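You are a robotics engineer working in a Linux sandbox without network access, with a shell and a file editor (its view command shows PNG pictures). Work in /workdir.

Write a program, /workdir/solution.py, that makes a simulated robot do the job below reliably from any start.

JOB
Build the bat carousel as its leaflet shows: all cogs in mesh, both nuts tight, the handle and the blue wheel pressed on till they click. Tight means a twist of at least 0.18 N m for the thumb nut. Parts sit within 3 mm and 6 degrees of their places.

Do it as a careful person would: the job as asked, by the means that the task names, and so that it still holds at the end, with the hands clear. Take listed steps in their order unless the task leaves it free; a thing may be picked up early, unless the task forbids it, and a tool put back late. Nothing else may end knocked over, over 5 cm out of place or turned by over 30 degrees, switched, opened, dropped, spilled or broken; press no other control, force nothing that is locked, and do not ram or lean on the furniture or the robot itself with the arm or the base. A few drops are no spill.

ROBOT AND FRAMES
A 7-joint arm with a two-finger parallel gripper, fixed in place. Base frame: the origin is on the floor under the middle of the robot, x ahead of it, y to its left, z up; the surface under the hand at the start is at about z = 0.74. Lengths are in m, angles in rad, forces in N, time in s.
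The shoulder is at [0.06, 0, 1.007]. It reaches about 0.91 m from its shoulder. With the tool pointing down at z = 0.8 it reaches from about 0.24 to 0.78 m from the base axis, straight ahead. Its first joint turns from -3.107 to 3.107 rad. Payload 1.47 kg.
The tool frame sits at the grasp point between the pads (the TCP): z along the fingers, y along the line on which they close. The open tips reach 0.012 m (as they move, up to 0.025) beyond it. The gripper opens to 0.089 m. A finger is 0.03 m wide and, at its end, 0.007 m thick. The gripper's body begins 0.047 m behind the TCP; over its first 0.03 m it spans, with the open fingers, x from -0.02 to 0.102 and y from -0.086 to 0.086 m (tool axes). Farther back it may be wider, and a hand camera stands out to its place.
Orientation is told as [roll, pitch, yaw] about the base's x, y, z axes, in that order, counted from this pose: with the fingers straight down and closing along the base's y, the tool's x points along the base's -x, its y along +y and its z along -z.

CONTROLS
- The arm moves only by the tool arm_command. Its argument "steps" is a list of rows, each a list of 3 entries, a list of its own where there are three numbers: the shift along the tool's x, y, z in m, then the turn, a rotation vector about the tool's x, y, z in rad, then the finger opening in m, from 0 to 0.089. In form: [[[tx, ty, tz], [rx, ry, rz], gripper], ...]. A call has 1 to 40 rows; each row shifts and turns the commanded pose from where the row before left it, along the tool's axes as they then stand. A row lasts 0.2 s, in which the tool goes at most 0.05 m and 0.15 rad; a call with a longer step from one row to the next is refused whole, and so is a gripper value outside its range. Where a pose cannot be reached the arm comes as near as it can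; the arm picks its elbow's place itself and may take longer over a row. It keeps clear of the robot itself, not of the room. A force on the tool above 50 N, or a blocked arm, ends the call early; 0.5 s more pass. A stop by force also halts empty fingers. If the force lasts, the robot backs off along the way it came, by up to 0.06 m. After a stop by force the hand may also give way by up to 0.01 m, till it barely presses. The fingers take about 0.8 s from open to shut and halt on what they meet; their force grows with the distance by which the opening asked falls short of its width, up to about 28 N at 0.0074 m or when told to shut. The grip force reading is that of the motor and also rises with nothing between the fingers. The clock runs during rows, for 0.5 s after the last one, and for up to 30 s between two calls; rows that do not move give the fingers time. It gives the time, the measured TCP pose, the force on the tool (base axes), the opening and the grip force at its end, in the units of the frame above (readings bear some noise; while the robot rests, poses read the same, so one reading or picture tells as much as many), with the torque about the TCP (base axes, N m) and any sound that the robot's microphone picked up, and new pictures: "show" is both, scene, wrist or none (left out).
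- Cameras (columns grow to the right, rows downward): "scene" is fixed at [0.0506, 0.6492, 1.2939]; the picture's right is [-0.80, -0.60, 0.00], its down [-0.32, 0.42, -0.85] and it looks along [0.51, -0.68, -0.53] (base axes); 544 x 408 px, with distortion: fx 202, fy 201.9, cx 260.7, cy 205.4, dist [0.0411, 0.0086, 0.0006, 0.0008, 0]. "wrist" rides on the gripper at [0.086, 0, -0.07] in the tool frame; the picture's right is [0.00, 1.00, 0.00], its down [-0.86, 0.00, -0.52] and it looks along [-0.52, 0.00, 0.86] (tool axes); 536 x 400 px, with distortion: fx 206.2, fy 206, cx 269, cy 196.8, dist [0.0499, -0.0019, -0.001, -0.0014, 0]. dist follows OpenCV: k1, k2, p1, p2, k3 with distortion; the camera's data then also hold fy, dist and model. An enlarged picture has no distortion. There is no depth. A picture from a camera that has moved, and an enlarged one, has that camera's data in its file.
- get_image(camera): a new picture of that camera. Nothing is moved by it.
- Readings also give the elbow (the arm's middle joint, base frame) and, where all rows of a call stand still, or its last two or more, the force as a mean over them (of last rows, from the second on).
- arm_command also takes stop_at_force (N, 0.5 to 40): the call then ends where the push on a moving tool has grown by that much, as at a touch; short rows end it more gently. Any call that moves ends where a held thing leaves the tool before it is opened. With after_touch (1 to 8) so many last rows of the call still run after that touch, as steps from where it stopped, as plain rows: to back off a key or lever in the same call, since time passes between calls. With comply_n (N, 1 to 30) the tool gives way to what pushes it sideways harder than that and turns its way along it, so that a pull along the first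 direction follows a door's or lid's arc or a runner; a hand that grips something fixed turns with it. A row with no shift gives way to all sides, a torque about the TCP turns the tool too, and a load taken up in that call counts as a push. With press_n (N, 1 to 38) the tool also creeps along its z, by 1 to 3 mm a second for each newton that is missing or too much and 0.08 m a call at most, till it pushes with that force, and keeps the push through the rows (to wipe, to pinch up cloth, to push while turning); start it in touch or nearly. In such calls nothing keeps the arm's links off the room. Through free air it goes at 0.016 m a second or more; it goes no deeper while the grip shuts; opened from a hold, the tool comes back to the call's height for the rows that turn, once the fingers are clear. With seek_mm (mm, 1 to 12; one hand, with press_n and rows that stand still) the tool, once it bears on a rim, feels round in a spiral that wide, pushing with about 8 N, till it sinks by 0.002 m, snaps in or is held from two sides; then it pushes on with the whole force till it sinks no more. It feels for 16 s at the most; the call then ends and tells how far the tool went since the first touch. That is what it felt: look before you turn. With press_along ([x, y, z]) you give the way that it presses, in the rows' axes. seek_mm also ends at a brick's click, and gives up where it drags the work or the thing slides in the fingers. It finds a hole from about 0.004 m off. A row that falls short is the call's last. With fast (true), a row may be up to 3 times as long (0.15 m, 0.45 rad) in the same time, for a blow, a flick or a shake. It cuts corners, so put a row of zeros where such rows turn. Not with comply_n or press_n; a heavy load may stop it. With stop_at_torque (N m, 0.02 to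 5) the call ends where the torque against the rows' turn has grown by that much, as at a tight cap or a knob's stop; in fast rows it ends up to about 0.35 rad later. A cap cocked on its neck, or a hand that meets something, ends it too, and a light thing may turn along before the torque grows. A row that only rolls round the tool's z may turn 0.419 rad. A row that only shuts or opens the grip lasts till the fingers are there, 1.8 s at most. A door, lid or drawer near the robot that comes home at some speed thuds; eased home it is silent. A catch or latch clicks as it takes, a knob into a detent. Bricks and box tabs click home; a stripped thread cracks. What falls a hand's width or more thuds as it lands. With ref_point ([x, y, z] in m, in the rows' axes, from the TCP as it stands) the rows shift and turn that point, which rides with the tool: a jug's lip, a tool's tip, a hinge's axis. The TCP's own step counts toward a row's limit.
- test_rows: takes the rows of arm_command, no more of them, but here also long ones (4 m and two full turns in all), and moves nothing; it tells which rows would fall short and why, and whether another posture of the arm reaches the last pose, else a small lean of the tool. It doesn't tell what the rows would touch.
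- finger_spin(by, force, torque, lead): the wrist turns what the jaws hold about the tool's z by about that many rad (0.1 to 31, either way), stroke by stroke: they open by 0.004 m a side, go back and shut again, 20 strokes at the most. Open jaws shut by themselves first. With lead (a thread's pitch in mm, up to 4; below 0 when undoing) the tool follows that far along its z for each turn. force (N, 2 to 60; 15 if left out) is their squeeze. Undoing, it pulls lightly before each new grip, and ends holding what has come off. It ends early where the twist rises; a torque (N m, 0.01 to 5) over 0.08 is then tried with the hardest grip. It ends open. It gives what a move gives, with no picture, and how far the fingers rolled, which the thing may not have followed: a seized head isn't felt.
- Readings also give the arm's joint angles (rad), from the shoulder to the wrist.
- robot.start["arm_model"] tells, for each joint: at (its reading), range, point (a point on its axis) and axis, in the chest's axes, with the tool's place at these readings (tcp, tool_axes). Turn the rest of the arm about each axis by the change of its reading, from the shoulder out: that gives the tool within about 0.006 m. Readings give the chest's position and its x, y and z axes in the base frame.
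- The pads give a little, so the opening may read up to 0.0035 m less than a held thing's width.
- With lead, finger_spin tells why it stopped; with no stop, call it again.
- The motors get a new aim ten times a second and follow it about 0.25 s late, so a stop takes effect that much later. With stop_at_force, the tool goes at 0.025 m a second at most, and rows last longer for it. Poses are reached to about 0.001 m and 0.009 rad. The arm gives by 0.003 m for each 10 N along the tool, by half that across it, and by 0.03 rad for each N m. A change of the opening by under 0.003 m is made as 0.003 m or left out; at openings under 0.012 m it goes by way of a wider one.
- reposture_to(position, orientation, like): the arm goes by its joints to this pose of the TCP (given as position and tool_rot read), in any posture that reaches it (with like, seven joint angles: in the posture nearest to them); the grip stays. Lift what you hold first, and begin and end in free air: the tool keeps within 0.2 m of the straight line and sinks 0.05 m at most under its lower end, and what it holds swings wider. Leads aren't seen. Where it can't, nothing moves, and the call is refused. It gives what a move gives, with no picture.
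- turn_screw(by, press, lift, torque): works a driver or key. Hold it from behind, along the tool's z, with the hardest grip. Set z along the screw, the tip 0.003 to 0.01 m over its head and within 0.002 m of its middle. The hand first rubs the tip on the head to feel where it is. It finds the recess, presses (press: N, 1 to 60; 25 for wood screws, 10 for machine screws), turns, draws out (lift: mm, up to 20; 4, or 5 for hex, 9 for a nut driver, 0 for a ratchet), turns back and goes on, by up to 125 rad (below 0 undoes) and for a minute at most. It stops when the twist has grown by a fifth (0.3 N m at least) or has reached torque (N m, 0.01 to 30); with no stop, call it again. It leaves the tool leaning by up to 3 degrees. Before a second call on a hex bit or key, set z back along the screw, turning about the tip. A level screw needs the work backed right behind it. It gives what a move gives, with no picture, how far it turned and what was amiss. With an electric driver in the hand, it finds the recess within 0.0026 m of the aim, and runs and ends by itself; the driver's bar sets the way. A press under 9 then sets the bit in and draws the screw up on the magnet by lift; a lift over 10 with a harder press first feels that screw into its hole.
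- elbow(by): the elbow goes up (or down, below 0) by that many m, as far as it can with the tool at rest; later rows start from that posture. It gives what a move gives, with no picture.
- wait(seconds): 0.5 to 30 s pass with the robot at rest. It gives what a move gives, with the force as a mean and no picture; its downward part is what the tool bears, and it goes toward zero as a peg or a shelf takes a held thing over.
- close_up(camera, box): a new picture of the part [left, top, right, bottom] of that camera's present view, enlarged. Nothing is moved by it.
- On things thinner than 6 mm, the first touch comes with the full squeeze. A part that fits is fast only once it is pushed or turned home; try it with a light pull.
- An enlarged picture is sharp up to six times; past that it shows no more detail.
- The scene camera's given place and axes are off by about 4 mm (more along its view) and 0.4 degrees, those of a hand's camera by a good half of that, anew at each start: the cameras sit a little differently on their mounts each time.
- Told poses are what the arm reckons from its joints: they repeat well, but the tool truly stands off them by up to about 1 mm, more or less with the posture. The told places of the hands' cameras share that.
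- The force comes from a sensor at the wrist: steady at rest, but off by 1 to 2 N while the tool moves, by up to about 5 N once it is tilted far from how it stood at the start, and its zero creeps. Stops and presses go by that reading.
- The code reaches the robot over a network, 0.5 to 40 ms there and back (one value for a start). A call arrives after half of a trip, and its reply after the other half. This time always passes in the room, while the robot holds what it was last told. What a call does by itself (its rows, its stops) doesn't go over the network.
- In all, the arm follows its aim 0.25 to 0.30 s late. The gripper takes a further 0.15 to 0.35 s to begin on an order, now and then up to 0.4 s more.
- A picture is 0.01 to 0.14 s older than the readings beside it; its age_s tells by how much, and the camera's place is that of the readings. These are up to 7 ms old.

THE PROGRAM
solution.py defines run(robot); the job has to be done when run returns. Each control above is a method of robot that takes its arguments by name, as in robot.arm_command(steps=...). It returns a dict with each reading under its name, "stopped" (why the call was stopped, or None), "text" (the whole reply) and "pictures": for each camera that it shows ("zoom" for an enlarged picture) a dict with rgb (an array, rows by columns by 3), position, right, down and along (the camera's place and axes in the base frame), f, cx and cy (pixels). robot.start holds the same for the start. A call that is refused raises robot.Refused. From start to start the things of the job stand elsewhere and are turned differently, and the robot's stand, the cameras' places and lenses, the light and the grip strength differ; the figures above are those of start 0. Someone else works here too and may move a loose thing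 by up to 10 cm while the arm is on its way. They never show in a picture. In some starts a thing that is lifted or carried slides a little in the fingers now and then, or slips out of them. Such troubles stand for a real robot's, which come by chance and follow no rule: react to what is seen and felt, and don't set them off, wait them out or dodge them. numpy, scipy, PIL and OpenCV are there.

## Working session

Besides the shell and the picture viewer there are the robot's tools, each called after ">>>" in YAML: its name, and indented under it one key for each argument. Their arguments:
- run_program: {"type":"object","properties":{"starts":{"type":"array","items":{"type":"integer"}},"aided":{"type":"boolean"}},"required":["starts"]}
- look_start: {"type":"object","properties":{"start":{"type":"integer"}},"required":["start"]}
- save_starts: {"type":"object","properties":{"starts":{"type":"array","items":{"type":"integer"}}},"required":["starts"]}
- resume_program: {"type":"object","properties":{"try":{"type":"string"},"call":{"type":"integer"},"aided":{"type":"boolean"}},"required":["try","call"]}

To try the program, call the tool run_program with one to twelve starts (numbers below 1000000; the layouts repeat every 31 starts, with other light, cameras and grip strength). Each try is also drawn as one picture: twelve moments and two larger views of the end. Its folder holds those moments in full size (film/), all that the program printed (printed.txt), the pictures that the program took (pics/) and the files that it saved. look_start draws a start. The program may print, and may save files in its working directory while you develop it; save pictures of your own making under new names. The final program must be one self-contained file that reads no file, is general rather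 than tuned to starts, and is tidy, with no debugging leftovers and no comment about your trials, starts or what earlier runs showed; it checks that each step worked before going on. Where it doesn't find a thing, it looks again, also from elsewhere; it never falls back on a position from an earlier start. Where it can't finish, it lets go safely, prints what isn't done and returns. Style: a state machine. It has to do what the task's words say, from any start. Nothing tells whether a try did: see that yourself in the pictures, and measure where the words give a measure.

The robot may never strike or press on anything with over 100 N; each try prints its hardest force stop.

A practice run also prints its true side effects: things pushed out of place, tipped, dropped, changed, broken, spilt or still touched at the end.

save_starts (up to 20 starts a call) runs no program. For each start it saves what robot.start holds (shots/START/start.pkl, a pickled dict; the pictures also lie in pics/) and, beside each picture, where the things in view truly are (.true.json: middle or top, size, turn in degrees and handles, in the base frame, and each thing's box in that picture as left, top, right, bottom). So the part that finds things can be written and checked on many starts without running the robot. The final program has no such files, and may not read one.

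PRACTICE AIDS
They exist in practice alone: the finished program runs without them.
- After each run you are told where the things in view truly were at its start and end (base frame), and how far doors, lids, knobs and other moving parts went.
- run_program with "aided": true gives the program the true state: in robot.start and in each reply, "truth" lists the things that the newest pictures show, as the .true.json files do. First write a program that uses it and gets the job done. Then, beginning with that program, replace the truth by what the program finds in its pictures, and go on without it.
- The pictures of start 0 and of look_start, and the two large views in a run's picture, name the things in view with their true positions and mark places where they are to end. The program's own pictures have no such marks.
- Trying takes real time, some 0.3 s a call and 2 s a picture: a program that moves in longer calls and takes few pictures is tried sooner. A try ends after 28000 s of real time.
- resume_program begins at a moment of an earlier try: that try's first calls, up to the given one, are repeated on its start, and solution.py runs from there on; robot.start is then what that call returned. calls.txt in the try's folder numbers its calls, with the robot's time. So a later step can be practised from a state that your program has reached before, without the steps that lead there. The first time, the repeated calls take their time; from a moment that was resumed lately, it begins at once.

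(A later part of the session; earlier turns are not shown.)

```bash
cd /workdir && cat src/20_arm.py src/25_world.py src/35_plan.py
```

```text
# ---------------------------------------------------------------- the arm

CAMERA_MOUNT = Pose((0.0857, 0.0, -0.0703), turn(Y * -31.2 * DEG) @ turn(Z * 90 * DEG))
WIDE_OPEN = 0.089


def tip_reach(opening):
    """How far the finger tips stand beyond the TCP; they swing on links 55 mm long."""
    return math.sqrt(0.055 ** 2 - ((opening - 0.0179) / 2) ** 2) - 0.030


def tool_axes(heading, lean=(0, 0, 0)):
    """The tool turned about the vertical, then leaned by a rotation vector."""
    return turn(lean) @ turn(Z * heading) @ DOWN


class Kinematics:
    """The arm's joints, to tell which poses it reaches with its elbow up."""

    def __init__(self, start):
        model = start["arm_model"]
        chest = Pose(start["chest position"], np.array(start["chest axes"]).T)
        self.at = np.array(model["at"])
        self.low, self.high = np.array(model["range"]).T + [[0.12], [-0.12]]
        self.low[3] = 0.6               # short of the stretched elbow
        self.points = chest(model["point"])
        self.axes = unit(np.array(model["axis"]) @ chest.R.T)
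        self.tool = Pose(chest(model["tcp"]), turn(turn_of(chest.R @ np.array(model["tool_axes"]).T)))
        self.shoulder = self.points[0]

    def bearing(self, point):
        return math.atan2(point[1] - self.shoulder[1], point[0] - self.shoulder[0])

    def forward(self, joints):
        """The tool's pose, and each joint's point and axis."""
        R, t, points, axes = np.eye(3), np.zeros(3), [], []
        for step, point, axis in zip(turn(self.axes * (joints - self.at)[:, None]), self.points, self.axes):
            points.append(R @ point + t)
            axes.append(R @ axis)
            R, t = R @ step, t + R @ (point - step @ point)
        return Pose(t, R) @ self.tool, np.array(points), np.array(axes)

    def solve(self, goal, joints=None):
        """Joint angles for a tool pose, or None."""
        if joints is None:
            joints = np.array([self.bearing(goal.p), 0.2, 0, 1.8, 0, 1.2, 0])
            left = self.forward(joints)[0].R.T @ goal.R
            joints[6] = math.atan2(left[1, 0] - left[0, 1], left[0, 0] + left[1, 1])
        ease = np.array([1, 1, 0.2, 1, 1, 1, 1])
        for _ in range(25):
            joints = np.clip(joints, self.low, self.high)
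            pose, points, axes = self.forward(joints)
            error = np.r_[goal.p - pose.p, 0.3 * turn_of(goal.R @ pose.R.T)]
            if np.linalg.norm(error) < 0.3 * MM:
                return joints
            jacobian = np.r_[np.cross(axes, pose.p - points).T, 0.3 * axes.T] * ease
            step = ease * (jacobian.T @ np.linalg.solve(jacobian @ jacobian.T + 1e-4 * np.eye(6), error))
            joints = joints + step * min(1, 0.5 / np.abs(step).max())
        return None


class Arm:
    """Moves the tool through poses given in the base frame."""

    def __init__(self, robot):
        self.robot = robot
        self.kinematics = Kinematics(robot.start)
        self.reply = robot.start
        self.error = Pose()             # from the tool's pose as read to its pose as the camera has it
        self.aim = self.pose
        self.opening = min(self.gap, WIDE_OPEN)
        self.has_clicked = False        # set when a catch is heard to take

    @property
    def reading(self):
        return Pose(self.reply["position"], Rotation.from_euler("xyz", self.reply["tool_rot"]).as_matrix() @ DOWN)

    @property
    def pose(self):
        return self.reading @ self.error

    @property
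    def gap(self):
        return self.reply["finger_gap"]

    @property
    def force(self):
        return np.array(self.reply["force"])

    @property
    def joints(self):
        return np.array(self.reply["joint angles"])

    def stands_at(self, pose):
        """Correct the readings by the tool's pose in a picture."""
        self.aim = self.aim @ self.pose.inverse() @ pose
        self.error = self.reading.inverse() @ pose

    def call(self, control, **arguments):
        """Any control that moves; afterwards the arm aims at where it stands."""
        self.reply = getattr(self.robot, control)(**arguments)
        self.aim = self.pose
        self.has_clicked |= any(sound in str(self.reply.get("heard")) for sound in ("snap", "click"))
        return self.reply

    def between(self, start, goal, step=0.04):
        """Poses from start to goal, round the base; the tool turns the way that the last joint allows."""
        def polar(pose):
            bearing = self.kinematics.bearing(pose.p)
            axes = turn(-Z * bearing) @ pose.R
            lean = swing(-Z, axes[:, 2])
            flat = lean.T @ axes @ DOWN
            reach = math.dist(pose.p[:2], self.kinematics.shoulder[:2])
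            return np.r_[bearing, reach, pose.p[2], turn_of(lean), math.atan2(-flat[1, 0], -flat[0, 0])]

        def cartesian(v):
            about = turn(Z * v[0])
            place = self.kinematics.shoulder * [1, 1, 0] + about @ [v[1], 0, v[2]]
            return Pose(place, about @ tool_axes(v[6] + math.pi, v[3:6]))

        a, b = polar(start), polar(goal)
        way = math.hypot((b[0] - a[0]) * max(a[1], b[1]), *(b - a)[1:3])
        turning = abs(b[6] - a[6] + b[0] - a[0]) + math.dist(a[3:6], b[3:6]) + abs(b[0] - a[0])
        count = max(1, math.ceil(way / step), math.ceil(turning / 0.14))
        return [cartesian(v) for v in np.linspace(a, b, count + 1)[1:]]

    def follow(self, poses, opening=None, **options):
        """Go through the poses, a row each. Tells whether the arm got to the end without a stop."""
        if opening is not None:
            self.opening = float(np.clip(opening, 0, WIDE_OPEN))
        for first in range(0, len(poses), 40):
            rows, last = [], self.aim
            for pose in poses[first:first + 40]:
                step = last.inverse() @ pose
                rows.append([step.p.tolist(), turn_of(step.R).tolist(), self.opening])
                last = pose
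            self.call("arm_command", steps=rows, **options)
            if self.reply["stopped"] or "out of reach" in self.reply["text"]:
                return False
            if "press_n" not in options:
                self.aim = last
        return True

    def glide(self, poses, opening=None):
        """Go through the poses in free air, come to rest, and learn how far the arm stands off its aim."""
        first, before, last = self.aim, ([self.aim] + poses)[-2], poses[-1]
        ease = [blend(before, last, share) for share in (0.6, 0.9)] if math.dist(before.p, last.p) > 5 * MM else []
        if not self.follow(poses[:-1] + ease + [last] * 3, opening):
            return False
        self.aim = blend(last, self.pose, 1.0 if math.dist(first.p, last.p) > 0.07 else 0.5)
        return True

    def line(self, goal, step):
        """Poses on the straight way to a goal nearby."""
        count = math.ceil(max(math.dist(self.aim.p, goal.p) / step, turned(self.aim, goal) / 0.1, 1))
        return [blend(self.aim, goal, (k + 1) / count) for k in range(count)]

    def press(self, force, poses=None, **options):
        """Push down with a force, standing still or going through the poses."""
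        self.follow(poses or [self.aim] * 2, press_n=force, press_along=(-Z @ self.aim.R).tolist(), **options)

    def set_opening(self, opening):
        self.follow([self.aim] * 2, opening)

    def reposture(self, goal):
        """Go to a pose by the joints, into the elbow-up posture."""
        joints = self.kinematics.solve(goal)
        like = {} if joints is None else {"like": joints.tolist()}
        orientation = Rotation.from_matrix(goal.R @ DOWN).as_euler("xyz")
        self.call("reposture_to", position=goal.p.tolist(), orientation=orientation.tolist(), **like)


# ---------------------------------------------------------------- keeping clear of things

FLOOR_MARGIN = 0.6 * MM                 # of fingers that are let down gently


def boxes(rows):
    """Low and high corners, in m, of boxes given as (x0, x1, y0, y1, z0, z1) in mm."""
    return np.array(rows, float).reshape(-1, 3, 2).transpose(0, 2, 1) * MM


def clearance(points, corners):
    """The least distance from the points to the boxes."""
    if len(points) == 0:
        return 1.0
    outside = np.maximum(np.maximum(corners[:, :1] - points, points - corners[:, 1:]), 0)
    return math.sqrt(np.einsum("ijk,ijk->ij", outside, outside).min())


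class Hand:
    """The fingers, the gripper, its camera and the wrist as boxes in the tool frame."""

    def __init__(self, opening):
        g, t = opening / 2 / MM, tip_reach(opening) / MM
        finger = [(-15.2, 15.2, g, g + 6.5, t - 38, t), (-8, 8, g + 3, g + 13.5, t - 45, t - 8),
                  (-14, 14, g + 2, g + 17, t - 60, t - 39), (-8, 8, g + 2, g + 30, t - 70, t - 48),
                  (-8, 8, g + 2, g + 48, t - 85, t - 55)]
        fingers = finger + [(x0, x1, -y1, -y0, z0, z1) for x0, x1, y0, y1, z0, z1 in finger]
        body = [(-22, 32, -52, 52, -130, -44), (-62, -22, -18, 18, -130, -78), (32, 74, -20, 20, -115, -80),
                (72, 110, -22, 22, -105, -60), (-50, 50, -50, 50, -300, -100)]
        self.boxes = boxes(fingers + body)
        self.corners = np.concatenate([list(itertools.product(*box.T)) for box in self.boxes])
        self.hull = self.corners[ConvexHull(self.corners).vertices]
        self.screen = Mesh([block(*box) for box in fingers + body[:1]], 50.0)
        self.points = np.concatenate([Mesh([block(*box) for box in group], spacing).points
                                      for group, spacing in ((fingers, 12.0), (body, 40.0))] + [self.corners])

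    @staticmethod
    @functools.cache
    def of_size(millimetres):
        return Hand(millimetres * MM)

    @staticmethod
    def at(opening):
        return Hand.of_size(round(min(opening, WIDE_OPEN) / MM))


class World:
    """The board, what stands on it and round it."""

    SLABS = boxes([(-2000, 2000, -2000, 2000, -200, TABLE_TOP), (-330, 330, -75, 225, -200, BOARD_TOP),
                   (-124.2, 124.2, -49.5, 49.5, -200, 0)])
    SHEET = boxes([(-214, 214, -2, 305, -150, 2)])
    POSTS = np.concatenate([PLINTH.surface(3 * MM), FIXTURES.surface(3 * MM)])
    POSTS = POSTS[np.abs(POSTS[:, 2]) > 0.5 * MM]

    def __init__(self, site):
        self.site = site
        self.leaflet = site @ Pose((0, 0.245, TABLE_TOP * MM), turn(X * LEAFLET_LEAN))
        self.clutter = np.zeros((0, 3))
        self.things = []

    def level(self, height):
        return self.site.p[2] + height * MM

    def floor(self, points):
        """The height of the table, the board or the plinth at points."""
        p = self.site.local(points)[..., None, :2]
        under = np.all((p > self.SLABS[:, 0, :2]) & (p < self.SLABS[:, 1, :2]), -1)
        return self.site.p[2] + np.where(under, self.SLABS[:, 1, 2], TABLE_TOP * MM).max(-1)

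    def cloud(self, without=None):
        """Points on all that stands in the way."""
        clouds = [thing.cloud for thing in self.things if thing is not without]
        return np.concatenate(clouds + [self.site(self.POSTS), self.clutter])

    def screens(self, without=None):
        """What may hide a thing from the camera."""
        return [(thing.mesh, thing.pose) for thing in self.things if thing is not without] \
            + [(PLINTH, self.site), (FIXTURES, self.site)]

    def is_scenery(self, eye, point):
        """Whether what is seen at a point is the leaflet or clutter, or lies off the table's working area."""
        x, y, _ = self.site.local(point)
        behind = self.leaflet.local([point + unit(point - eye) * 0.03])
        return (abs(x) > 0.6 or not -0.33 < y < 0.42 or LEAFLET.hides(behind, self.leaflet.local(eye))[0]
                or np.linalg.norm(self.clutter - point, axis=1).min(initial=1) < 0.014)

    def is_taken(self, point):
        """Whether a point lies on a known thing or a post."""
        clouds = [thing.cloud for thing in self.things] + [self.site(self.POSTS[self.POSTS[:, 2] > 0])]
        return np.linalg.norm((np.concatenate(clouds) - point)[:, :2], axis=1).min() < 5 * MM

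    def can_rest(self, thing):
        """Whether a thing could lie like that: borne by something, and not sunk into it."""
        cloud = thing.cloud
        height = cloud[:, 2] - self.floor(cloud)
        borne = height.min() < 3 * MM or cKDTree(self.cloud()).query(cloud)[0].min() < 3 * MM
        apart = all(math.dist(thing.middle, other.middle) > 8 * MM for other in self.things)
        return borne and apart and np.mean(height < -3 * MM) < 0.06

    def is_free(self, tool, hand, cloud, margin, load=None):
        """Whether the hand, and a box of load in it, keep the margin to everything."""
        corners, points = hand.boxes, hand.points
        if load is not None:
            corners = np.concatenate([corners, load[None]])
            points = np.concatenate([points, list(itertools.product(*load.T))])
        points = tool(points)
        low = points[points[:, 2] < self.site.p[2] + margin]
        if clearance(self.site.local(low), self.SLABS) < (FLOOR_MARGIN if margin < 10 * MM else margin):
            return False
        if clearance(self.leaflet.local(points), self.SHEET) < margin + 3 * MM:
            return False
        near = tool.local(cloud[cloud[:, 2] > points[:, 2].min() - margin])
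        near = near[np.all((near > corners[:, 0].min(0) - margin) & (near < corners[:, 1].max(0) + margin), 1)]
        return clearance(near, corners) >= margin


# ---------------------------------------------------------------- planning grips and ways

class Trouble(Exception):
    """Something didn't go as planned."""


# Where the pads may close on a part: the width there and the ends of the line that they touch, in mm;
# the direction of closing; the turns about the part's axis that are as good, in degrees; and a price.
ROUND = np.arange(0, 360, 15)
HUB = (15.9, (0, 0, 8), (0, 0, 22), Y, ROUND)
SHAFT = (9.9, (0, 0, 22), (0, 0, 50), Y, ROUND)
GRIPS = {
    "orange cog": [(*SHAFT, 0), (*HUB, 0.3)],
    "purple cog": [(*SHAFT, 0), (*HUB, 0.3)],
    "white cog": [(*HUB, 0)],
    "green cog": [(*HUB, 0)],
    "spacer": [(17.9, (0, 0, 0), (0, 0, 25), Y, ROUND, 0), (24.8, (-9, 0, 12.5), (9, 0, 12.5), Z, [0], 1)],
    "bridge": [(21.9, (0, 0, 0), (0, 0, 8), Y, [0], 0)],
    "nut": [(26.9, (0, 0, 4.8), (0, 0, 13.8), Y, ROUND[1::2], 0), (13.8, (-8, 0, 7), (8, 0, 7), Z, [0], 1)],
    "handle": [(17.8, (0, 0, 0), (0, 0, 14), Y, [0], 0), (38.3, (10.25, 0, 6), (10.25, 0, 14), X, [-7, 0, 7], 1),
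               (13.9, (-8, 0, 7), (8, 0, 7), Z, [0], 1), (29.8, (18.5, 0, 15), (27.5, 0, 15), Z, [0], 1.5)],
    "wheel": [(57.5, (0, 0, 23.2), (0, 0, 37.8), Y, ROUND + 7.5, 0), (16, (0, 0, 0), (0, 0, 23), Y, ROUND, 1)],
    "bat": [(6, (0, 0, 19.5), (0, 0, 31.5), Y, [0], 0), (33.6, (0, -2.4, 37.6), (0, 2.4, 37.6), X, [0, 180], 1.5)],
}
PITCHES = np.r_[np.arange(-60, 61, 7.5), np.arange(75, 181, 15), np.arange(-165, -60, 15)]
DEPTHS, SIDES = np.r_[np.arange(-4, 14, 1.2), np.arange(14, 30, 2)], (-10, -5, 0, 5, 10)
HOVER = 45 * MM


@dataclasses.dataclass
class Plan:
    """How a part is to be taken, and where it goes."""
    hold: Pose                          # the tool in the part's frame
    width: float
    opening: float
    place: Pose
    cost: float


def placings(length, pitch):
    """Where the middle of a touching line may lie on the pad, as depth and side in mm, and the length touched.

    Round parts would be wedged under the pad's very edge; a thin ridge is just taken with its end or corner.
    """
    cos, sin = math.cos(pitch * DEG), math.sin(pitch * DEG)
    if length < 6:
        return [(2.1 * cos, np.sign(sin) * (2.1 * abs(sin) - 15), 4)] if cos > 0 else []
    line, found = np.linspace(-length / 2, length / 2, 40), []
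    for depth, side in itertools.product(DEPTHS, SIDES):
        deep, across = depth - line * cos, side - line * sin
        found.append((depth, side, length * np.mean((np.abs(across) < 13.5) & (deep > 1) & (deep < 33))))
    return [placing for placing in found if placing[2] > 3]


@functools.cache
def holds(kind):
    """Every way of holding a part: the tool's places and axes in its frame, the widths and the prices."""
    places, axes, widths, costs = [], [], [], []
    for width, start, end, closing, ways, price in GRIPS[kind]:
        hand, tip = Hand.at((width + 4) * MM), tip_reach(width * MM)
        middle, down = np.add(start, end) / 2 * MM, unit(np.subtract(start, end))
        spins = turn(Z * np.array(ways)[:, None] * DEG)
        for across, pitch in itertools.product([closing] if len(ways) > 3 else [closing, -closing], PITCHES):
            R = np.c_[np.cross(across, down), across, down] @ turn(Y * pitch * DEG)
            for depth, side, touch in placings(math.dist(start, end), pitch):
                hold = Pose(middle - R @ (side * MM, 0, tip - depth * MM), R)
                if clearance(hold.local(CLOUDS[kind]), hand.boxes) > 1.4 * MM:
                    cost = price + 0.3 * max(0, 9 - touch) + 0.04 * max(0, 24 - touch) + 0.03 * abs(side)
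                    places.append(middle + spins @ (hold.p - middle))
                    axes.append(spins @ R)
                    widths += [width * MM] * len(ways)
                    costs += [cost + 0.01 * abs(depth - 10)] * len(ways)
    return np.concatenate(places), np.concatenate(axes), np.array(widths), np.array(costs)


class Planner:
    def __init__(self, arm, world):
        self.arm, self.world, self.kinematics = arm, world, arm.kinematics
        self.barred = []                # tool poses at which taking a part has failed

    def awkwardness(self, places, axes):
        """A price for each of many tool poses; infinite for those that are plainly out of reach."""
        out = unit((places - self.kinematics.shoulder) * [1, 1, 0])
        lean = np.arccos(np.clip(-axes[:, 2, 2], -1, 1)) / DEG
        outward = np.sum(axes[:, :, 2] * out, 1)
        flat = axes[:, :2, 0] + axes[:, 1::-1, 1] * [-1, 1]
        twist = np.arccos(np.clip(np.sum(unit(flat) * out[:, :2], 1), -1, 1))
        wrist = np.linalg.norm(places - 0.247 * axes[:, :, 2] - self.kinematics.shoulder, axis=1)
        cost = 0.015 * lean + 0.0004 * lean ** 2 + 0.1 * twist + 0.5 * np.maximum(0, -outward)
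        return np.where((lean < 68) & (twist < 2.8) & (wrist < 0.725), cost, np.inf)

    def reaches(self, poses):
        """Whether the arm gets through the poses, clear of its limits, its own body and a straight wrist."""
        joints = None
        for pose in poses:
            joints = self.kinematics.solve(pose, joints)
            if joints is None or abs(joints[6]) > 2.75 or joints[5] < 0.3:
                return False
            hand = pose(Hand.at(WIDE_OPEN).points) - self.kinematics.shoulder
            if np.linalg.norm(hand[:, :2], axis=1).min() < 0.16:
                return False
        return True

    def suits(self, tool, openings, cloud, margin, rise):
        """Whether the hand can work at a pose with these openings, and rise from there."""
        return (all(self.world.is_free(tool, Hand.at(opening), cloud, margin) for opening in openings)
                and self.reaches([tool, tool.shifted(Z * rise)]))

    def stances(self, kind, poses):
        """For each hold, the hand's least lean on the part in any of the poses; infinite where it meets the floor."""
        offsets, axes, widths, _ = holds(kind)
        around = np.array([(x, y, 0) for x in (-20, 20) for y in (-20, 20)]) * MM
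        grounds = [np.r_[pose.R[2], pose.p[2] - self.world.floor(pose.p + around).min()] for pose in poses]
        leans = np.full(len(widths), np.inf)
        for *up, height in np.unique(np.round(grounds, 4), axis=0):
            ups, lowest = up @ axes, offsets @ up + height
            for width in np.unique(widths):
                lowest[widths == width] += (ups[widths == width] @ Hand.at(width).hull.T).min(1)
            leans = np.minimum(leans, np.where(lowest > FLOOR_MARGIN, np.arccos(np.clip(-ups[:, 2], -1, 1)) / DEG, np.inf))
        return leans

    def transfer(self, thing, places, margin, most_lean, rise):
        """The best plan that takes a thing to one of the places, given with their prices, or None."""
        offsets, axes, widths, costs = holds(thing.kind)
        cloud = self.world.cloud(without=thing)
        places_p = np.array([place.p for place, _ in places])
        places_R = np.array([place.R for place, _ in places])
        prices = np.array([price for _, price in places])
        leans = self.stances(thing.kind, [place for place, _ in places])
        tools_p, tools_R = thing.pose(offsets), thing.pose.R @ axes
        costs = costs + self.awkwardness(tools_p, tools_R) + 0.02 * leans + 0.0004 * leans ** 2
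        costs[(leans > most_lean) | np.isinf(self.stances(thing.kind, [thing.pose]))] = np.inf
        for tool in self.barred:
            costs += 2.0 * ((np.linalg.norm(tools_p - tool.p, axis=1) < 0.02) & (np.sum(tools_R * tool.R, (1, 2)) > 2.8))
        verdicts = {}

        def suits(tool, *openings, margin, rise):
            key = (*np.round(tool.p / MM), *np.round(tool.R.ravel() * 8), *openings)
            if key not in verdicts:
                verdicts[key] = self.suits(tool, openings, cloud, margin, rise)
            return verdicts[key]

        for index in np.argsort(costs):
            if costs[index] == np.inf or len(verdicts) > 2500:
                break
            hold, width = Pose(offsets[index], axes[index]), widths[index]
            opening = width + 2 * margin + 4 * MM
            if not suits(thing.pose @ hold, width, opening, margin=margin, rise=HOVER + 10 * MM):
                continue
            extra = prices + self.awkwardness(places_p + places_R @ hold.p, places_R @ hold.R)
            for k in np.argsort(extra)[:np.isfinite(extra).sum()]:
                if suits(places[k][0] @ hold, width, width + 6 * MM, margin=1.5 * MM, rise=rise):
                    return Plan(hold, width, opening, places[k][0], costs[index] + extra[k])
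        return None

    def best_transfer(self, thing, places, most_lean, rise):
        """Weigh plans with more room round the fingers against plainer ones with less."""
        best = None
        for margin, price in ((5 * MM, 0), (2.5 * MM, 0.5), (1.2 * MM, 1.5)):
            plan = places and self.transfer(thing, places, margin, most_lean, rise)
            if plan and (best is None or plan.cost + price < best.cost):
                best = dataclasses.replace(plan, cost=plan.cost + price)
            if best and best.cost < 1.5 + price:
                break
        return best

    def free_spots(self, thing):
        """Level spots with room for the hand, where a part can be set down to be taken anew; the best first."""
        tree = cKDTree(np.concatenate([self.world.cloud(without=thing), self.world.site(PLINTH.points)])[:, :2])
        spots = []
        for x, y in itertools.product(range(-280, 281, 20), (-165, -145, -125, -30, -10, 10, 30, 50, 70)):
            point = self.world.site(np.array([x, y, 0]) * MM)
            point[2] = self.world.floor(point)
            room = tree.query(point[:2])[0] - thing.mesh.radius
            reach = math.dist(point[:2], self.kinematics.shoulder[:2])
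            if room > 25 * MM and point[2] < self.world.level(-1):
                cost = 30 * max(0, 0.075 - room) + 5 * abs(reach - 0.52) + math.dist(point, thing.middle)
                spots.append((cost, point))
        chosen = []
        for _, point in sorted(spots, key=lambda spot: spot[0]):
            if all(math.dist(point, other) > 0.08 for other in chosen):
                chosen.append(point)
        return chosen[:3]

    def way(self, goal, opening, held=None, load=None):
        """Poses that lead to a goal: up, across above everything, and down."""
        def raised(pose, level):
            out = (pose.p - self.kinematics.shoulder) * [1, 1, 0]
            rise = max(0, level - pose.p[2])
            return pose.shifted(Z * rise - unit(out) * (0.35 * rise if np.linalg.norm(out) > 0.64 else 0))

        start, hand, cloud = self.arm.aim, Hand.at(opening), self.world.cloud(without=held)
        for level in np.arange(min(start.p[2], goal.p[2]), 1.1, 0.015):
            up, over = raised(start, level), raised(goal, level)
            across = self.arm.between(up, over)
            ends = [self.arm.between(a, b, 0.03) if math.dist(a.p, b.p) > MM else []
                    for a, b in ((start, up), (over, goal))]
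            if (all(self.world.is_free(pose, hand, cloud, 18 * MM, load) for pose in [up] + across)
                    and self.reaches((ends[0] + across + ends[1])[1:])):
                return ends[0] + across + ends[1]
        raise Trouble("no free way for the arm")
```

```bash
cd /workdir && cat src/30_vision.py src/40_eye.py
```

```text
# ---------------------------------------------------------------- seeing

class View:
    """An enlarged picture of the hand camera, with the camera's corrected place."""

    def __init__(self, picture, lens, screens=()):
        axes = np.c_[picture["right"], picture["down"], picture["along"]]
        self.told = Pose(picture["position"], turn(turn_of(axes)))
        self.camera = self.told @ lens
        self.tool = self.told @ CAMERA_MOUNT.inverse()
        self.f, self.centre = picture["f"], np.array([picture["cx"], picture["cy"]])
        self.rgb = np.asarray(picture["rgb"], np.uint8)
        self.size = np.array(self.rgb.shape[1::-1])
        self.screens = list(screens)    # (mesh, pose) of things that may stand in the way
        self.slopes = self.slope_tensor(self.rgb, 1.1)

    @staticmethod
    def slope_tensor(rgb, blur):
        """Products of the gradients of brightness and of two colour differences, in units of their grain."""
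        r, g, b = np.moveaxis(np.log(cv2.GaussianBlur(rgb.astype(np.float32), (0, 0), blur) + 25), 2, 0)
        tensor = np.zeros(r.shape + (3,), np.float32)
        for channel, floor in (((r + g + b) / 3, 0.004), (r - g, 0.002), ((r + g) / 2 - b, 0.003)):
            gy, gx = np.gradient(channel)
            grain = max(floor, 1.5 * np.median(np.hypot(gx, gy)))
            tensor += np.dstack([gx * gx, gx * gy, gy * gy]) / grain ** 2
        return tensor

    def project(self, points):
        q = self.camera.local(points)
        return q[..., :2] / np.maximum(q[..., 2:], 1e-3) * self.f + self.centre

    def rays(self, pixels):
        q = (np.asarray(pixels, float) - self.centre) / self.f
        return np.concatenate([q, np.ones(q.shape[:-1] + (1,))], -1) @ self.camera.R.T

    def on_level(self, pixels, z):
        rays = self.rays(pixels)
        return self.camera.p + rays * (z - self.camera.p[2]) / np.minimum(rays[..., 2:], -1e-3)

    def pixel_size(self, point):
        return max(self.camera.local(point)[2], 0.03) / self.f

    def edges(self, mesh, pose, most=None, screened=True):
        """A thing's edge points in sight: places, pixels, normals in the picture, weights, outline flags."""
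        index, outline = mesh.edges(pose.local(self.camera.p), most)
        points = pose(mesh.points[index])
        pixels = self.project(points)
        keep = np.all((pixels > 4) & (pixels < self.size - 5), 1)
        for screen, place in self.screens if screened else ():
            keep[keep] = ~screen.hides(place.local(points[keep]), place.local(self.camera.p))
        index, outline, points, pixels = index[keep], outline[keep], points[keep], pixels[keep]
        along = self.project(points + mesh.tangents[index] @ pose.R.T * 0.1 * MM) - pixels
        seen = np.linalg.norm(along, axis=1) * self.pixel_size(pose(mesh.middle)) / (0.1 * MM)
        weights = mesh.lengths[index] / MM * np.minimum(seen, 1) * np.where(outline, 1, 0.5)
        return points, pixels, unit(along)[:, ::-1] * [1, -1], weights, outline

    def peaks(self, pixels, normals, reach):
        """The three likeliest edges across each model edge: offsets in pixels and strengths from 0 to 1."""
        steps = np.arange(-reach - 1, reach + 2, dtype=np.float32)
        spots = (pixels[:, None] + steps[:, None] * normals[:, None]).astype(np.float32)
        xx, xy, yy = np.moveaxis(cv2.remap(self.slopes, spots[..., 0], spots[..., 1], cv2.INTER_LINEAR), 2, 0)
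        across = edge_strength(xx, xy, yy, normals[:, :1], normals[:, 1:])
        before, here, after = across[:, :-2], across[:, 1:-1], across[:, 2:]
        strength = np.where((here > before) & (here >= after), saturate(here), 0)
        offset = steps[1:-1] + 0.5 * (before - after) / np.minimum(before - 2 * here + after, -1e-3)
        best = np.argsort(-strength * np.exp(-(steps[1:-1] / (1.2 * reach)) ** 2), 1)[:, :3]
        return np.take_along_axis(offset, best, 1), np.take_along_axis(strength, best, 1)


def edge_strength(xx, xy, yy, nx, ny):
    across = xx * nx * nx + 2 * xy * nx * ny + yy * ny * ny
    return np.sqrt(np.maximum(across - 3 * (xx + yy - across), 0))


def saturate(strength):
    excess = np.maximum(strength - 1.2, 0)
    return excess / (excess + 1.5)


def measure_edges(view, mesh, pose, reach):
    """For each edge point: how it moves with a shift and a turn of the thing, and the edges found near it."""
    points, pixels, normals, weights, _ = view.edges(mesh, pose)
    if len(points) == 0:
        return np.zeros((0, 3)), np.zeros((0, 3)), np.zeros((0, 3)), np.zeros((0, 3)), np.zeros(0), np.zeros(0)
    q = view.camera.local(points)
    size = q[:, 2] / view.f
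    offsets, strengths = view.peaks(pixels, normals, max(3, math.ceil(reach / np.median(size))))
    ways = np.c_[normals, -np.sum(normals * q[:, :2], 1) / q[:, 2]] @ view.camera.R.T
    return points, ways, offsets * size[:, None], strengths, weights, size


def solve_edges(jacobian, offsets, strengths, weights, size, reach, stiffness, pull):
    """The step that best brings the model's edges onto those found, held back by a prior."""
    step = np.zeros(jacobian.shape[1])
    for spread in np.geomspace(0.6, 0.25, 5) * reach:
        spread = np.maximum(spread, 0.8 * size)[:, None]
        likely = strengths * np.exp(-0.5 * ((offsets - (jacobian @ step)[:, None]) / spread) ** 2)
        total = likely.sum(1)
        target = (likely * offsets).sum(1) / (total + 1e-12)
        trust = weights * total / (total + 0.15) / (9 * spread[:, 0] ** 2)
        weighted = jacobian.T * trust
        step = np.linalg.solve(weighted @ jacobian + stiffness, weighted @ target + stiffness @ pull)
    return step


def fit(views, mesh, pose, reaches=(3, 1.5, 0.8, 0.5), slack=(10, 10, 10, 30, 30, 30), axes=np.eye(3)):
    """Refine a thing's pose on the edges in the views.

    reaches: how far to look for edges in each round, in mm. slack: how far the pose may be off,
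    in mm along and degrees about the given axes.
    """
    prior, frame = pose, np.kron(np.eye(2), axes)
    stiffness = frame @ np.diag((np.array(slack) * np.repeat([MM, DEG], 3)) ** -2.0) @ frame.T
    for reach in reaches:
        middle = pose(mesh.middle)
        points, ways, *found = map(np.concatenate, zip(*(measure_edges(v, mesh, pose, reach * MM) for v in views)))
        pull = np.r_[prior(mesh.middle) - middle, turn_of(prior.R @ pose.R.T)]
        step = solve_edges(np.c_[ways, np.cross(points - middle, ways)], *found, reach * MM, stiffness, pull)
        R = turn(step[3:]) @ pose.R
        pose = Pose(middle + step[:3] - R @ mesh.middle, R)
    return pose


def match(views, mesh, pose):
    """The share of a thing's edges that the views bear out, and their length in mm."""
    _, _, offsets, strengths, weights, size = map(
        np.concatenate, zip(*(measure_edges(view, mesh, pose, 0.5 * MM) for view in views)))
    spread = np.maximum(0.3 * MM, 1.2 * size)[:, None]
    found = (strengths * np.exp(-0.5 * (offsets / spread) ** 2)).max(1, initial=0)
    return found @ weights / (weights.sum() + 1e-9), weights.sum()


def calibrate(views, mesh, pose, lens):
    """Fit the pose of a thing seen from many sides together with the camera's error on its mount."""
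    stiffness = np.diag(np.repeat([20 * MM, 10 * DEG, 4 * MM, 0.5 * DEG], 3) ** -2.0)
    for reach in (6, 5, 4, 3, 2, 1.5, 1, 0.6, 0.4):
        blocks = []
        for view in views:
            view.camera = camera = view.told @ lens
            points, ways, *found = measure_edges(view, mesh, pose, reach * MM)
            own = np.c_[ways, np.cross(points - pose.p, ways)]
            mount = np.c_[ways @ camera.R, np.cross(points - camera.p, ways) @ camera.R]
            blocks.append([np.c_[own, -mount]] + found)
        pull = np.r_[np.zeros(6), -lens.p, -turn_of(lens.R)]
        step = solve_edges(*map(np.concatenate, zip(*blocks)), reach * MM, stiffness, pull)
        pose = Pose(pose.p + step[:3], turn(step[3:6]) @ pose.R)
        lens = lens @ Pose(step[6:9], turn(step[9:]))
    for view in views:
        view.camera = view.told @ lens
    return pose, lens


class EdgeMaps:
    """A view's edges on a coarse grid, by direction, for trying a thing in many places at once."""

    def __init__(self, view, point, cell, reach):
        self.view, self.span = view, math.ceil(reach / cell)
        self.scale = min(1.0, view.pixel_size(point) / cell)
        small = cv2.resize(view.rgb, None, fx=self.scale, fy=self.scale, interpolation=cv2.INTER_AREA)
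        xx, xy, yy = np.moveaxis(View.slope_tensor(small, 0.7), 2, 0)
        known = np.zeros((8,) + xx.shape, np.uint8)     # edges of things that are accounted for
        for mesh, pose in view.screens[:-1]:
            way, y, x, _ = self.marks(mesh, pose, True)
            for side in (-1, 0, 1):
                known[(way + side) % 8, y, x] = 1
        maps = []
        for a, taken in zip(np.arange(8) * math.pi / 8, known):
            found = saturate(edge_strength(xx, xy, yy, math.cos(a), math.sin(a)) / 2)
            found = np.where(cv2.dilate(taken, np.ones((3, 3))), np.minimum(found, 0.25), found)
            found = cv2.GaussianBlur(cv2.dilate(found, np.ones((2, 2))), (0, 0), 0.8)
            maps.append(np.pad(found - 0.25, self.span + 1))
        self.windows = np.lib.stride_tricks.sliding_window_view(np.array(maps), (2 * self.span + 1,) * 2, (1, 2))

    def cells(self, point, places):
        """Where in a score table the thing lands when it is moved from point to each place."""
        shift = np.round((self.view.project(places) - self.view.project(point)) * self.scale).astype(int)
        x, y = np.clip(shift + self.span, 0, 2 * self.span).T
        return y * (2 * self.span + 1) + x

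    def marks(self, mesh, pose, screened):
        """A thing's edge points on the grid: their directions, rows, columns and weights."""
        _, pixels, normals, weights, _ = self.view.edges(mesh, pose, screened=screened)
        x, y = np.minimum(np.round(pixels * self.scale), np.floor(self.view.size * self.scale) - 1).astype(int).T
        return np.round(np.arctan2(normals[:, 1], normals[:, 0]) * 8 / math.pi).astype(int) % 8, y, x, weights

    def scores(self, mesh, pose):
        way, y, x, weights = self.marks(mesh, pose, False)
        return weights.astype(np.float32) @ self.windows[way, y + 1, x + 1].reshape(len(x), -1) if len(x) else 0


def search(views, mesh, attitudes, point, levels, reach=22 * MM, cell=0.9 * MM, keep=6):
    """The likeliest poses of a thing whose middle is near point and whose foot is between two levels."""
    maps = [EdgeMaps(view, point, cell, 1.5 * reach) for view in views]
    steps = np.arange(-reach, reach + 1e-6, 1.3 * cell)
    heights = np.arange(levels[0], levels[1] + mesh.radius, 1.3 * cell)
    x, y, z = np.meshgrid(point[0] + steps, point[1] + steps, heights, indexing="ij")
    places = np.stack([x, y, z], -1)
    cells = [m.cells(point, places.reshape(-1, 3)).reshape(x.shape) for m in maps]
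    found = []
    for R in attitudes:
        foot = heights + ((mesh.corners - mesh.middle) @ R[2]).min()
        layers = np.flatnonzero((foot > levels[0] - cell) & (foot < levels[1] + cell))
        pose = Pose(point - R @ mesh.middle, R)
        tables = [(m.scores(mesh, pose), c[:, :, layers]) for m, c in zip(maps, cells)]
        total = sum(table[c] if np.ndim(table) else 0.0 * c for table, c in tables)
        i, j, k = np.unravel_index(total.argmax(), total.shape)
        found.append((total[i, j, k], Pose(places[i, j, layers[k]] - R @ mesh.middle, R)))
    best = []
    for _, pose in sorted(found, key=lambda item: -item[0]):
        if len(best) < keep and all(np.linalg.norm(turn_of(pose.R @ other.R.T)) > 8 * DEG for other in best):
            best.append(pose)
    return best


# ---------------------------------------------------------------- finding things

# Each part's colours, as ranges of the log ratios red/green and green/blue and of log brightness,
# all less those of the board; the area in mm² that it shows from above; its middle's height in mm.
GREY = [(-0.36, -0.15, -0.55, -0.21, -0.5, 9)]
YELLOW = [(-0.4, 0.2, 0.27, 9, -1.2, 9), (-0.4, -0.16, -0.06, 9, 0, 9)]
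BLACK = [(-0.5, 0.3, -0.6, 0.4, -9, -0.7)]
LOOKS = {
    "bridge": (BLACK + [(-0.4, -0.12, -0.6, -0.2, -9, 0.2)], 5500, 12),
    "wheel": ([(-9, -0.2, -9, -0.6, -2, 9)], 2700, 30),
    "bat": (BLACK, 330, 25),
    "orange cog": ([(0.24, 9, 0, 9, -2, 9)], 1900, 10),
    "purple cog": ([(-0.15, 9, -9, -0.6, -2, 9)], 1200, 12),
    "green cog": ([(-9, -0.5, -0.02, 9, -2, 9)], 1400, 8),
    "handle": (YELLOW, 700, 9),
    "nut": (YELLOW, 620, 10),
    "white cog": (GREY, 750, 10),
    "spacer": (GREY, 260, 20),
}


def tints(rgb):
    r, g, b = np.moveaxis(np.log(cv2.GaussianBlur(rgb.astype(np.float32), (0, 0), 0.8) + 8), 2, 0)
    return np.dstack([r - g, g - b, g])


def tinted(picture, ranges):
    """The mask of a picture of tints that lies in any of the ranges."""
    masks = [cv2.inRange(picture, bounds[::2], bounds[1::2]) for bounds in np.array(ranges, float)]
    return np.maximum.reduce(masks)


def sample(view, picture, points):
    """Which points a view shows, and the picture's values there."""
    pixels = np.round(view.project(points)).astype(int)
    shown = np.all((pixels >= 0) & (pixels < view.size), -1)
    return shown, picture[pixels[shown, 1], pixels[shown, 0]]


def evidence(views, mesh, pose):
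    share, length = match(views, mesh, pose)
    return (share - 0.25) * length


def best_fit(views, mesh, starts, *settings):
    """Fit from several first guesses, and keep the pose that explains most edges."""
    return max((fit(views, mesh, start, *settings) for start in starts), key=lambda p: evidence(views, mesh, p))


def levelled(views, mesh, pose):
    """The same pose set level, if it is nearly so and the views allow it."""
    up = pose.R[:, np.abs(pose.R[2]).argmax()]
    R = swing(up * np.sign(up[2]), Z) @ pose.R
    if np.linalg.norm(turn_of(R @ pose.R.T)) > 14 * DEG:
        return pose
    level = fit(views, mesh, Pose(pose(mesh.middle) - R @ mesh.middle, R), (2, 1, 0.5), (5, 5, 5, 0.02, 0.02, 10))
    return level if evidence(views, mesh, level) > 0.88 * evidence(views, mesh, pose) else pose


def squared(views, kind, pose):
    """The same pose, turned about its axis till the wheel's holes or a cog's square top match too."""
    if kind == "wheel":
        starts = [pose.spun(a * DEG) for a in np.arange(-60, 60, 7.5)]
        return best_fit(views, MESHES[kind], starts, (2, 1, 0.5), (0.1, 0.1, 0.05, 0.1, 0.1, 5), pose.R)
    if kind not in SHAFTS.values():
        return pose
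    poses = [pose.spun(wrap(k * PERIODS[kind], 90) * DEG) for k in range(TEETH[kind] // 4)]
    tops = [fit(views, SQUARE, start, (1, 0.5), (0.5, 0.5, 0.5, 0.1, 0.1, 0.1)) for start in poses]
    scores = [match(views, SQUARE, top)[0] for top in tops]
    note("   square", np.array(scores))
    return poses[np.argmax(scores)]


@functools.cache
def attitudes(kind, most_tilt):
    """The ways that a part may lie, tilted by up to so many degrees."""
    spin, step = (1.5, 90) if kind == "bridge" else (20, 20) if PERIODS[kind] > 40 else (14, 15)
    spins = np.linspace(0, PERIODS[kind], round(PERIODS[kind] / spin) if kind != "nut" else 1, endpoint=False)
    found = []
    for tilt in np.linspace(0, 180, 2 * round(90 / step) + 1):
        count = max(1, round(360 * math.sin(tilt * DEG) / step))
        for way in np.arange(count) * 2 * math.pi / count if tilt <= most_tilt else ():
            lean = turn(np.array([math.cos(way), math.sin(way), 0]) * tilt * DEG)
            found += [lean @ turn(Z * a * DEG) for a in spins]
    return found


class Survey:
    """Pictures of a stretch of the table from above."""

    def __init__(self, views):
        self.views = views
        self.tints = [tints(view.rgb) for view in views]

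    def plinth_guesses(self, level):
        """Poses of the reddish patches of about the plinth's size, the likeliest first."""
        cell = 2.5 * MM
        x, y = np.meshgrid(np.arange(0.2, 0.95, cell), np.arange(-0.6, 0.7, cell), indexing="ij")
        grid = np.stack([x, y, np.full(x.shape, level)], -1)
        total, count = np.zeros(grid.shape), np.zeros(x.shape)
        for view, picture in zip(self.views, self.tints):
            shown, values = sample(view, picture, grid)
            total[shown] += values
            count[shown] += 1
        colour = total / np.maximum(count, 1)[..., None]
        redness = colour[..., 0] - 0.85 * colour[..., 1]
        wood = np.median(redness[(count > 0) & (colour[..., 0] > 0)])
        mask = ((count > 0) & (redness > wood + 0.09)).astype(np.uint8)
        mask = cv2.morphologyEx(cv2.morphologyEx(mask, cv2.MORPH_CLOSE, np.ones((5, 5))), cv2.MORPH_OPEN, np.ones((13, 13)))
        guesses = []
        for contour in cv2.findContours(mask, cv2.RETR_EXTERNAL, cv2.CHAIN_APPROX_SIMPLE)[0]:
            corners = cv2.boxPoints(cv2.minAreaRect(contour))[:, ::-1] * cell + grid[0, 0, :2]
            short, long = sorted(np.diff(corners[:3], axis=0), key=np.linalg.norm)
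            misfit = abs(np.linalg.norm(long) - 0.25) + abs(np.linalg.norm(short) - 0.1)
            heading = math.atan2(long[1], long[0]) + (math.pi if long[1] > 0 else 0)
            guesses.append((misfit, Pose(np.r_[corners.mean(0), level], turn(Z * heading))))
        return [pose for misfit, pose in sorted(guesses, key=lambda item: item[0]) if misfit < 0.08]

    def board_tint(self, site):
        x, y = np.meshgrid(np.arange(-320, 320, 10), np.arange(-70, 220, 10))
        points = site(np.stack([x, y, np.full(x.shape, BOARD_TOP)], -1) * MM)
        values = [sample(view, picture, points)[1] for view, picture in zip(self.views, self.tints)]
        return np.median(np.concatenate(values), 0)

    def leaflet(self, site):
        starts = [site @ Pose(np.array([x, y, TABLE_TOP]) * MM, turn(X * LEAFLET_LEAN))
                  for x in (-40, -15, 15, 40) for y in (245, 260, 275, 290)]
        views = [view for view in self.views if len(view.edges(LEAFLET, starts[5])[0]) > 20]
        return best_fit(views, LEAFLET, starts, (12, 8, 5, 3, 2), (40, 40, 0.1, 0.05, 0.05, 4))

    def clutter(self, world, board):
        """Points on large pale things, such as a cloth, beside the board."""
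        points = []
        for view, picture in zip(self.views, self.tints):
            mask = cv2.morphologyEx(tinted(picture - board, GREY), cv2.MORPH_CLOSE, np.ones((15, 15)))
            mask = cv2.morphologyEx(mask, cv2.MORPH_OPEN, np.ones((55, 55)))
            points.append(view.on_level(np.argwhere(mask[::8, ::8])[:, ::-1] * 8, world.level(TABLE_TOP + 25)))
        x, y, _ = world.site.local(np.concatenate(points)).T
        cells = np.unique(np.round(np.c_[x, y][(np.abs(x) > 0.335) & (np.abs(x) < 0.55) & (y < 0.2)] * 100), axis=0)
        return world.site(np.concatenate([np.c_[cells * 10, np.full(len(cells), TABLE_TOP + height)]
                                          for height in (15, 35, 55)]) * MM)

    def sightings(self, kind, world, board):
        """Where patches of a part's colour and size lie on their own, the likeliest first."""
        ranges, area, height = LOOKS[kind]
        level, spots = world.level(BOARD_TOP - 3 + height), []
        known = [thing.pose(thing.mesh.corners) for thing in world.things if LOOKS[thing.kind][0][0] == ranges[0]]
        for view, picture in zip(self.views, self.tints):
            mask = cv2.morphologyEx(tinted(picture - board, ranges), cv2.MORPH_CLOSE, np.ones((5, 5)))
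            for corners in known:
                outline = cv2.convexHull(view.project(corners).clip(-1e4, 1e4).astype(np.int32))
                cv2.polylines(cv2.fillConvexPoly(mask, outline, 0), [outline], True, 0, 9)
            mask = cv2.morphologyEx(mask, cv2.MORPH_OPEN, np.ones((3, 3)))
            _, _, stats, centres = cv2.connectedComponentsWithStats(mask)
            for (x, y, w, h, pixels), centre in zip(stats[1:], centres[1:]):
                point, ray = view.on_level(centre, level), unit(view.rays(centre))
                seen = pixels * (view.pixel_size(point) / MM) ** 2 * (ray @ view.camera.axis)
                around = np.count_nonzero(mask[max(0, y - 20):y + h + 20, max(0, x - 20):x + w + 20])
                cut = min(x, y) == 0 or x + w == view.size[0] or y + h == view.size[1]
                score = min(seen / area, area / seen) * pixels / around * (0.6 if cut else 1)
                if score > 0.06 and not world.is_scenery(view.camera.p, point):
                    spots.append((score, point))
        found = []
        while spots:
            middle = max(spots, key=lambda spot: spot[0])[1]
            group = [spot for spot in spots if math.dist(spot[1], middle) < 0.022]
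            spots = [spot for spot in spots if math.dist(spot[1], middle) >= 0.022]
            scores = np.array([score for score, _ in group])
            found.append((scores.max() + 0.1 * scores.sum(), scores @ [point for _, point in group] / scores.sum()))
        return [point for _, point in sorted(found, key=lambda item: -item[0] * (0.2 if world.is_taken(item[1]) else 1))]


class Eye:
    """Takes enlarged pictures with the hand camera."""

    def __init__(self, arm):
        picture = arm.robot.start["pictures"]["wrist"]
        self.arm, self.lens = arm, Pose()
        self.f, self.centre = picture["f"], np.array([picture["cx"], picture["cy"]])
        self.size, self.bulge = np.array(picture["rgb"].shape[1::-1]), picture["dist"][0]

    def frame(self, box, screens=()):
        picture = self.arm.robot.close_up(camera="wrist", box=[int(side) for side in box])["pictures"]["zoom"]
        view = View(picture, self.lens, screens)
        view.screens.append((Hand.at(self.arm.gap).screen, view.tool))
        self.arm.stands_at(view.tool)
        return view

    def look(self, point, radius, screens=()):
        """A picture of all that lies within a radius of a point."""
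        q = (self.arm.pose @ CAMERA_MOUNT @ self.lens).local(point)
        depth = max(q[2], 0.03)
        spot = q[:2] / depth
        middle = spot * (1 + self.bulge * spot @ spot) * self.f + self.centre
        half = np.clip(radius * self.f / depth * math.sqrt(1 + spot @ spot), 34, self.size[1] / 2 - 2)
        half = half * self.size / self.size[1]
        middle = np.clip(middle, half, self.size - half)
        return self.frame(np.r_[middle - half, middle + half], screens)

    def strip(self):
        """Two pictures that together show what lies ahead of the fingers."""
        width, height = self.size
        return [self.frame((left * width, 0.01 * height, (left + 0.5) * width, 0.51 * height))
                for left in (0.055, 0.445)]
```

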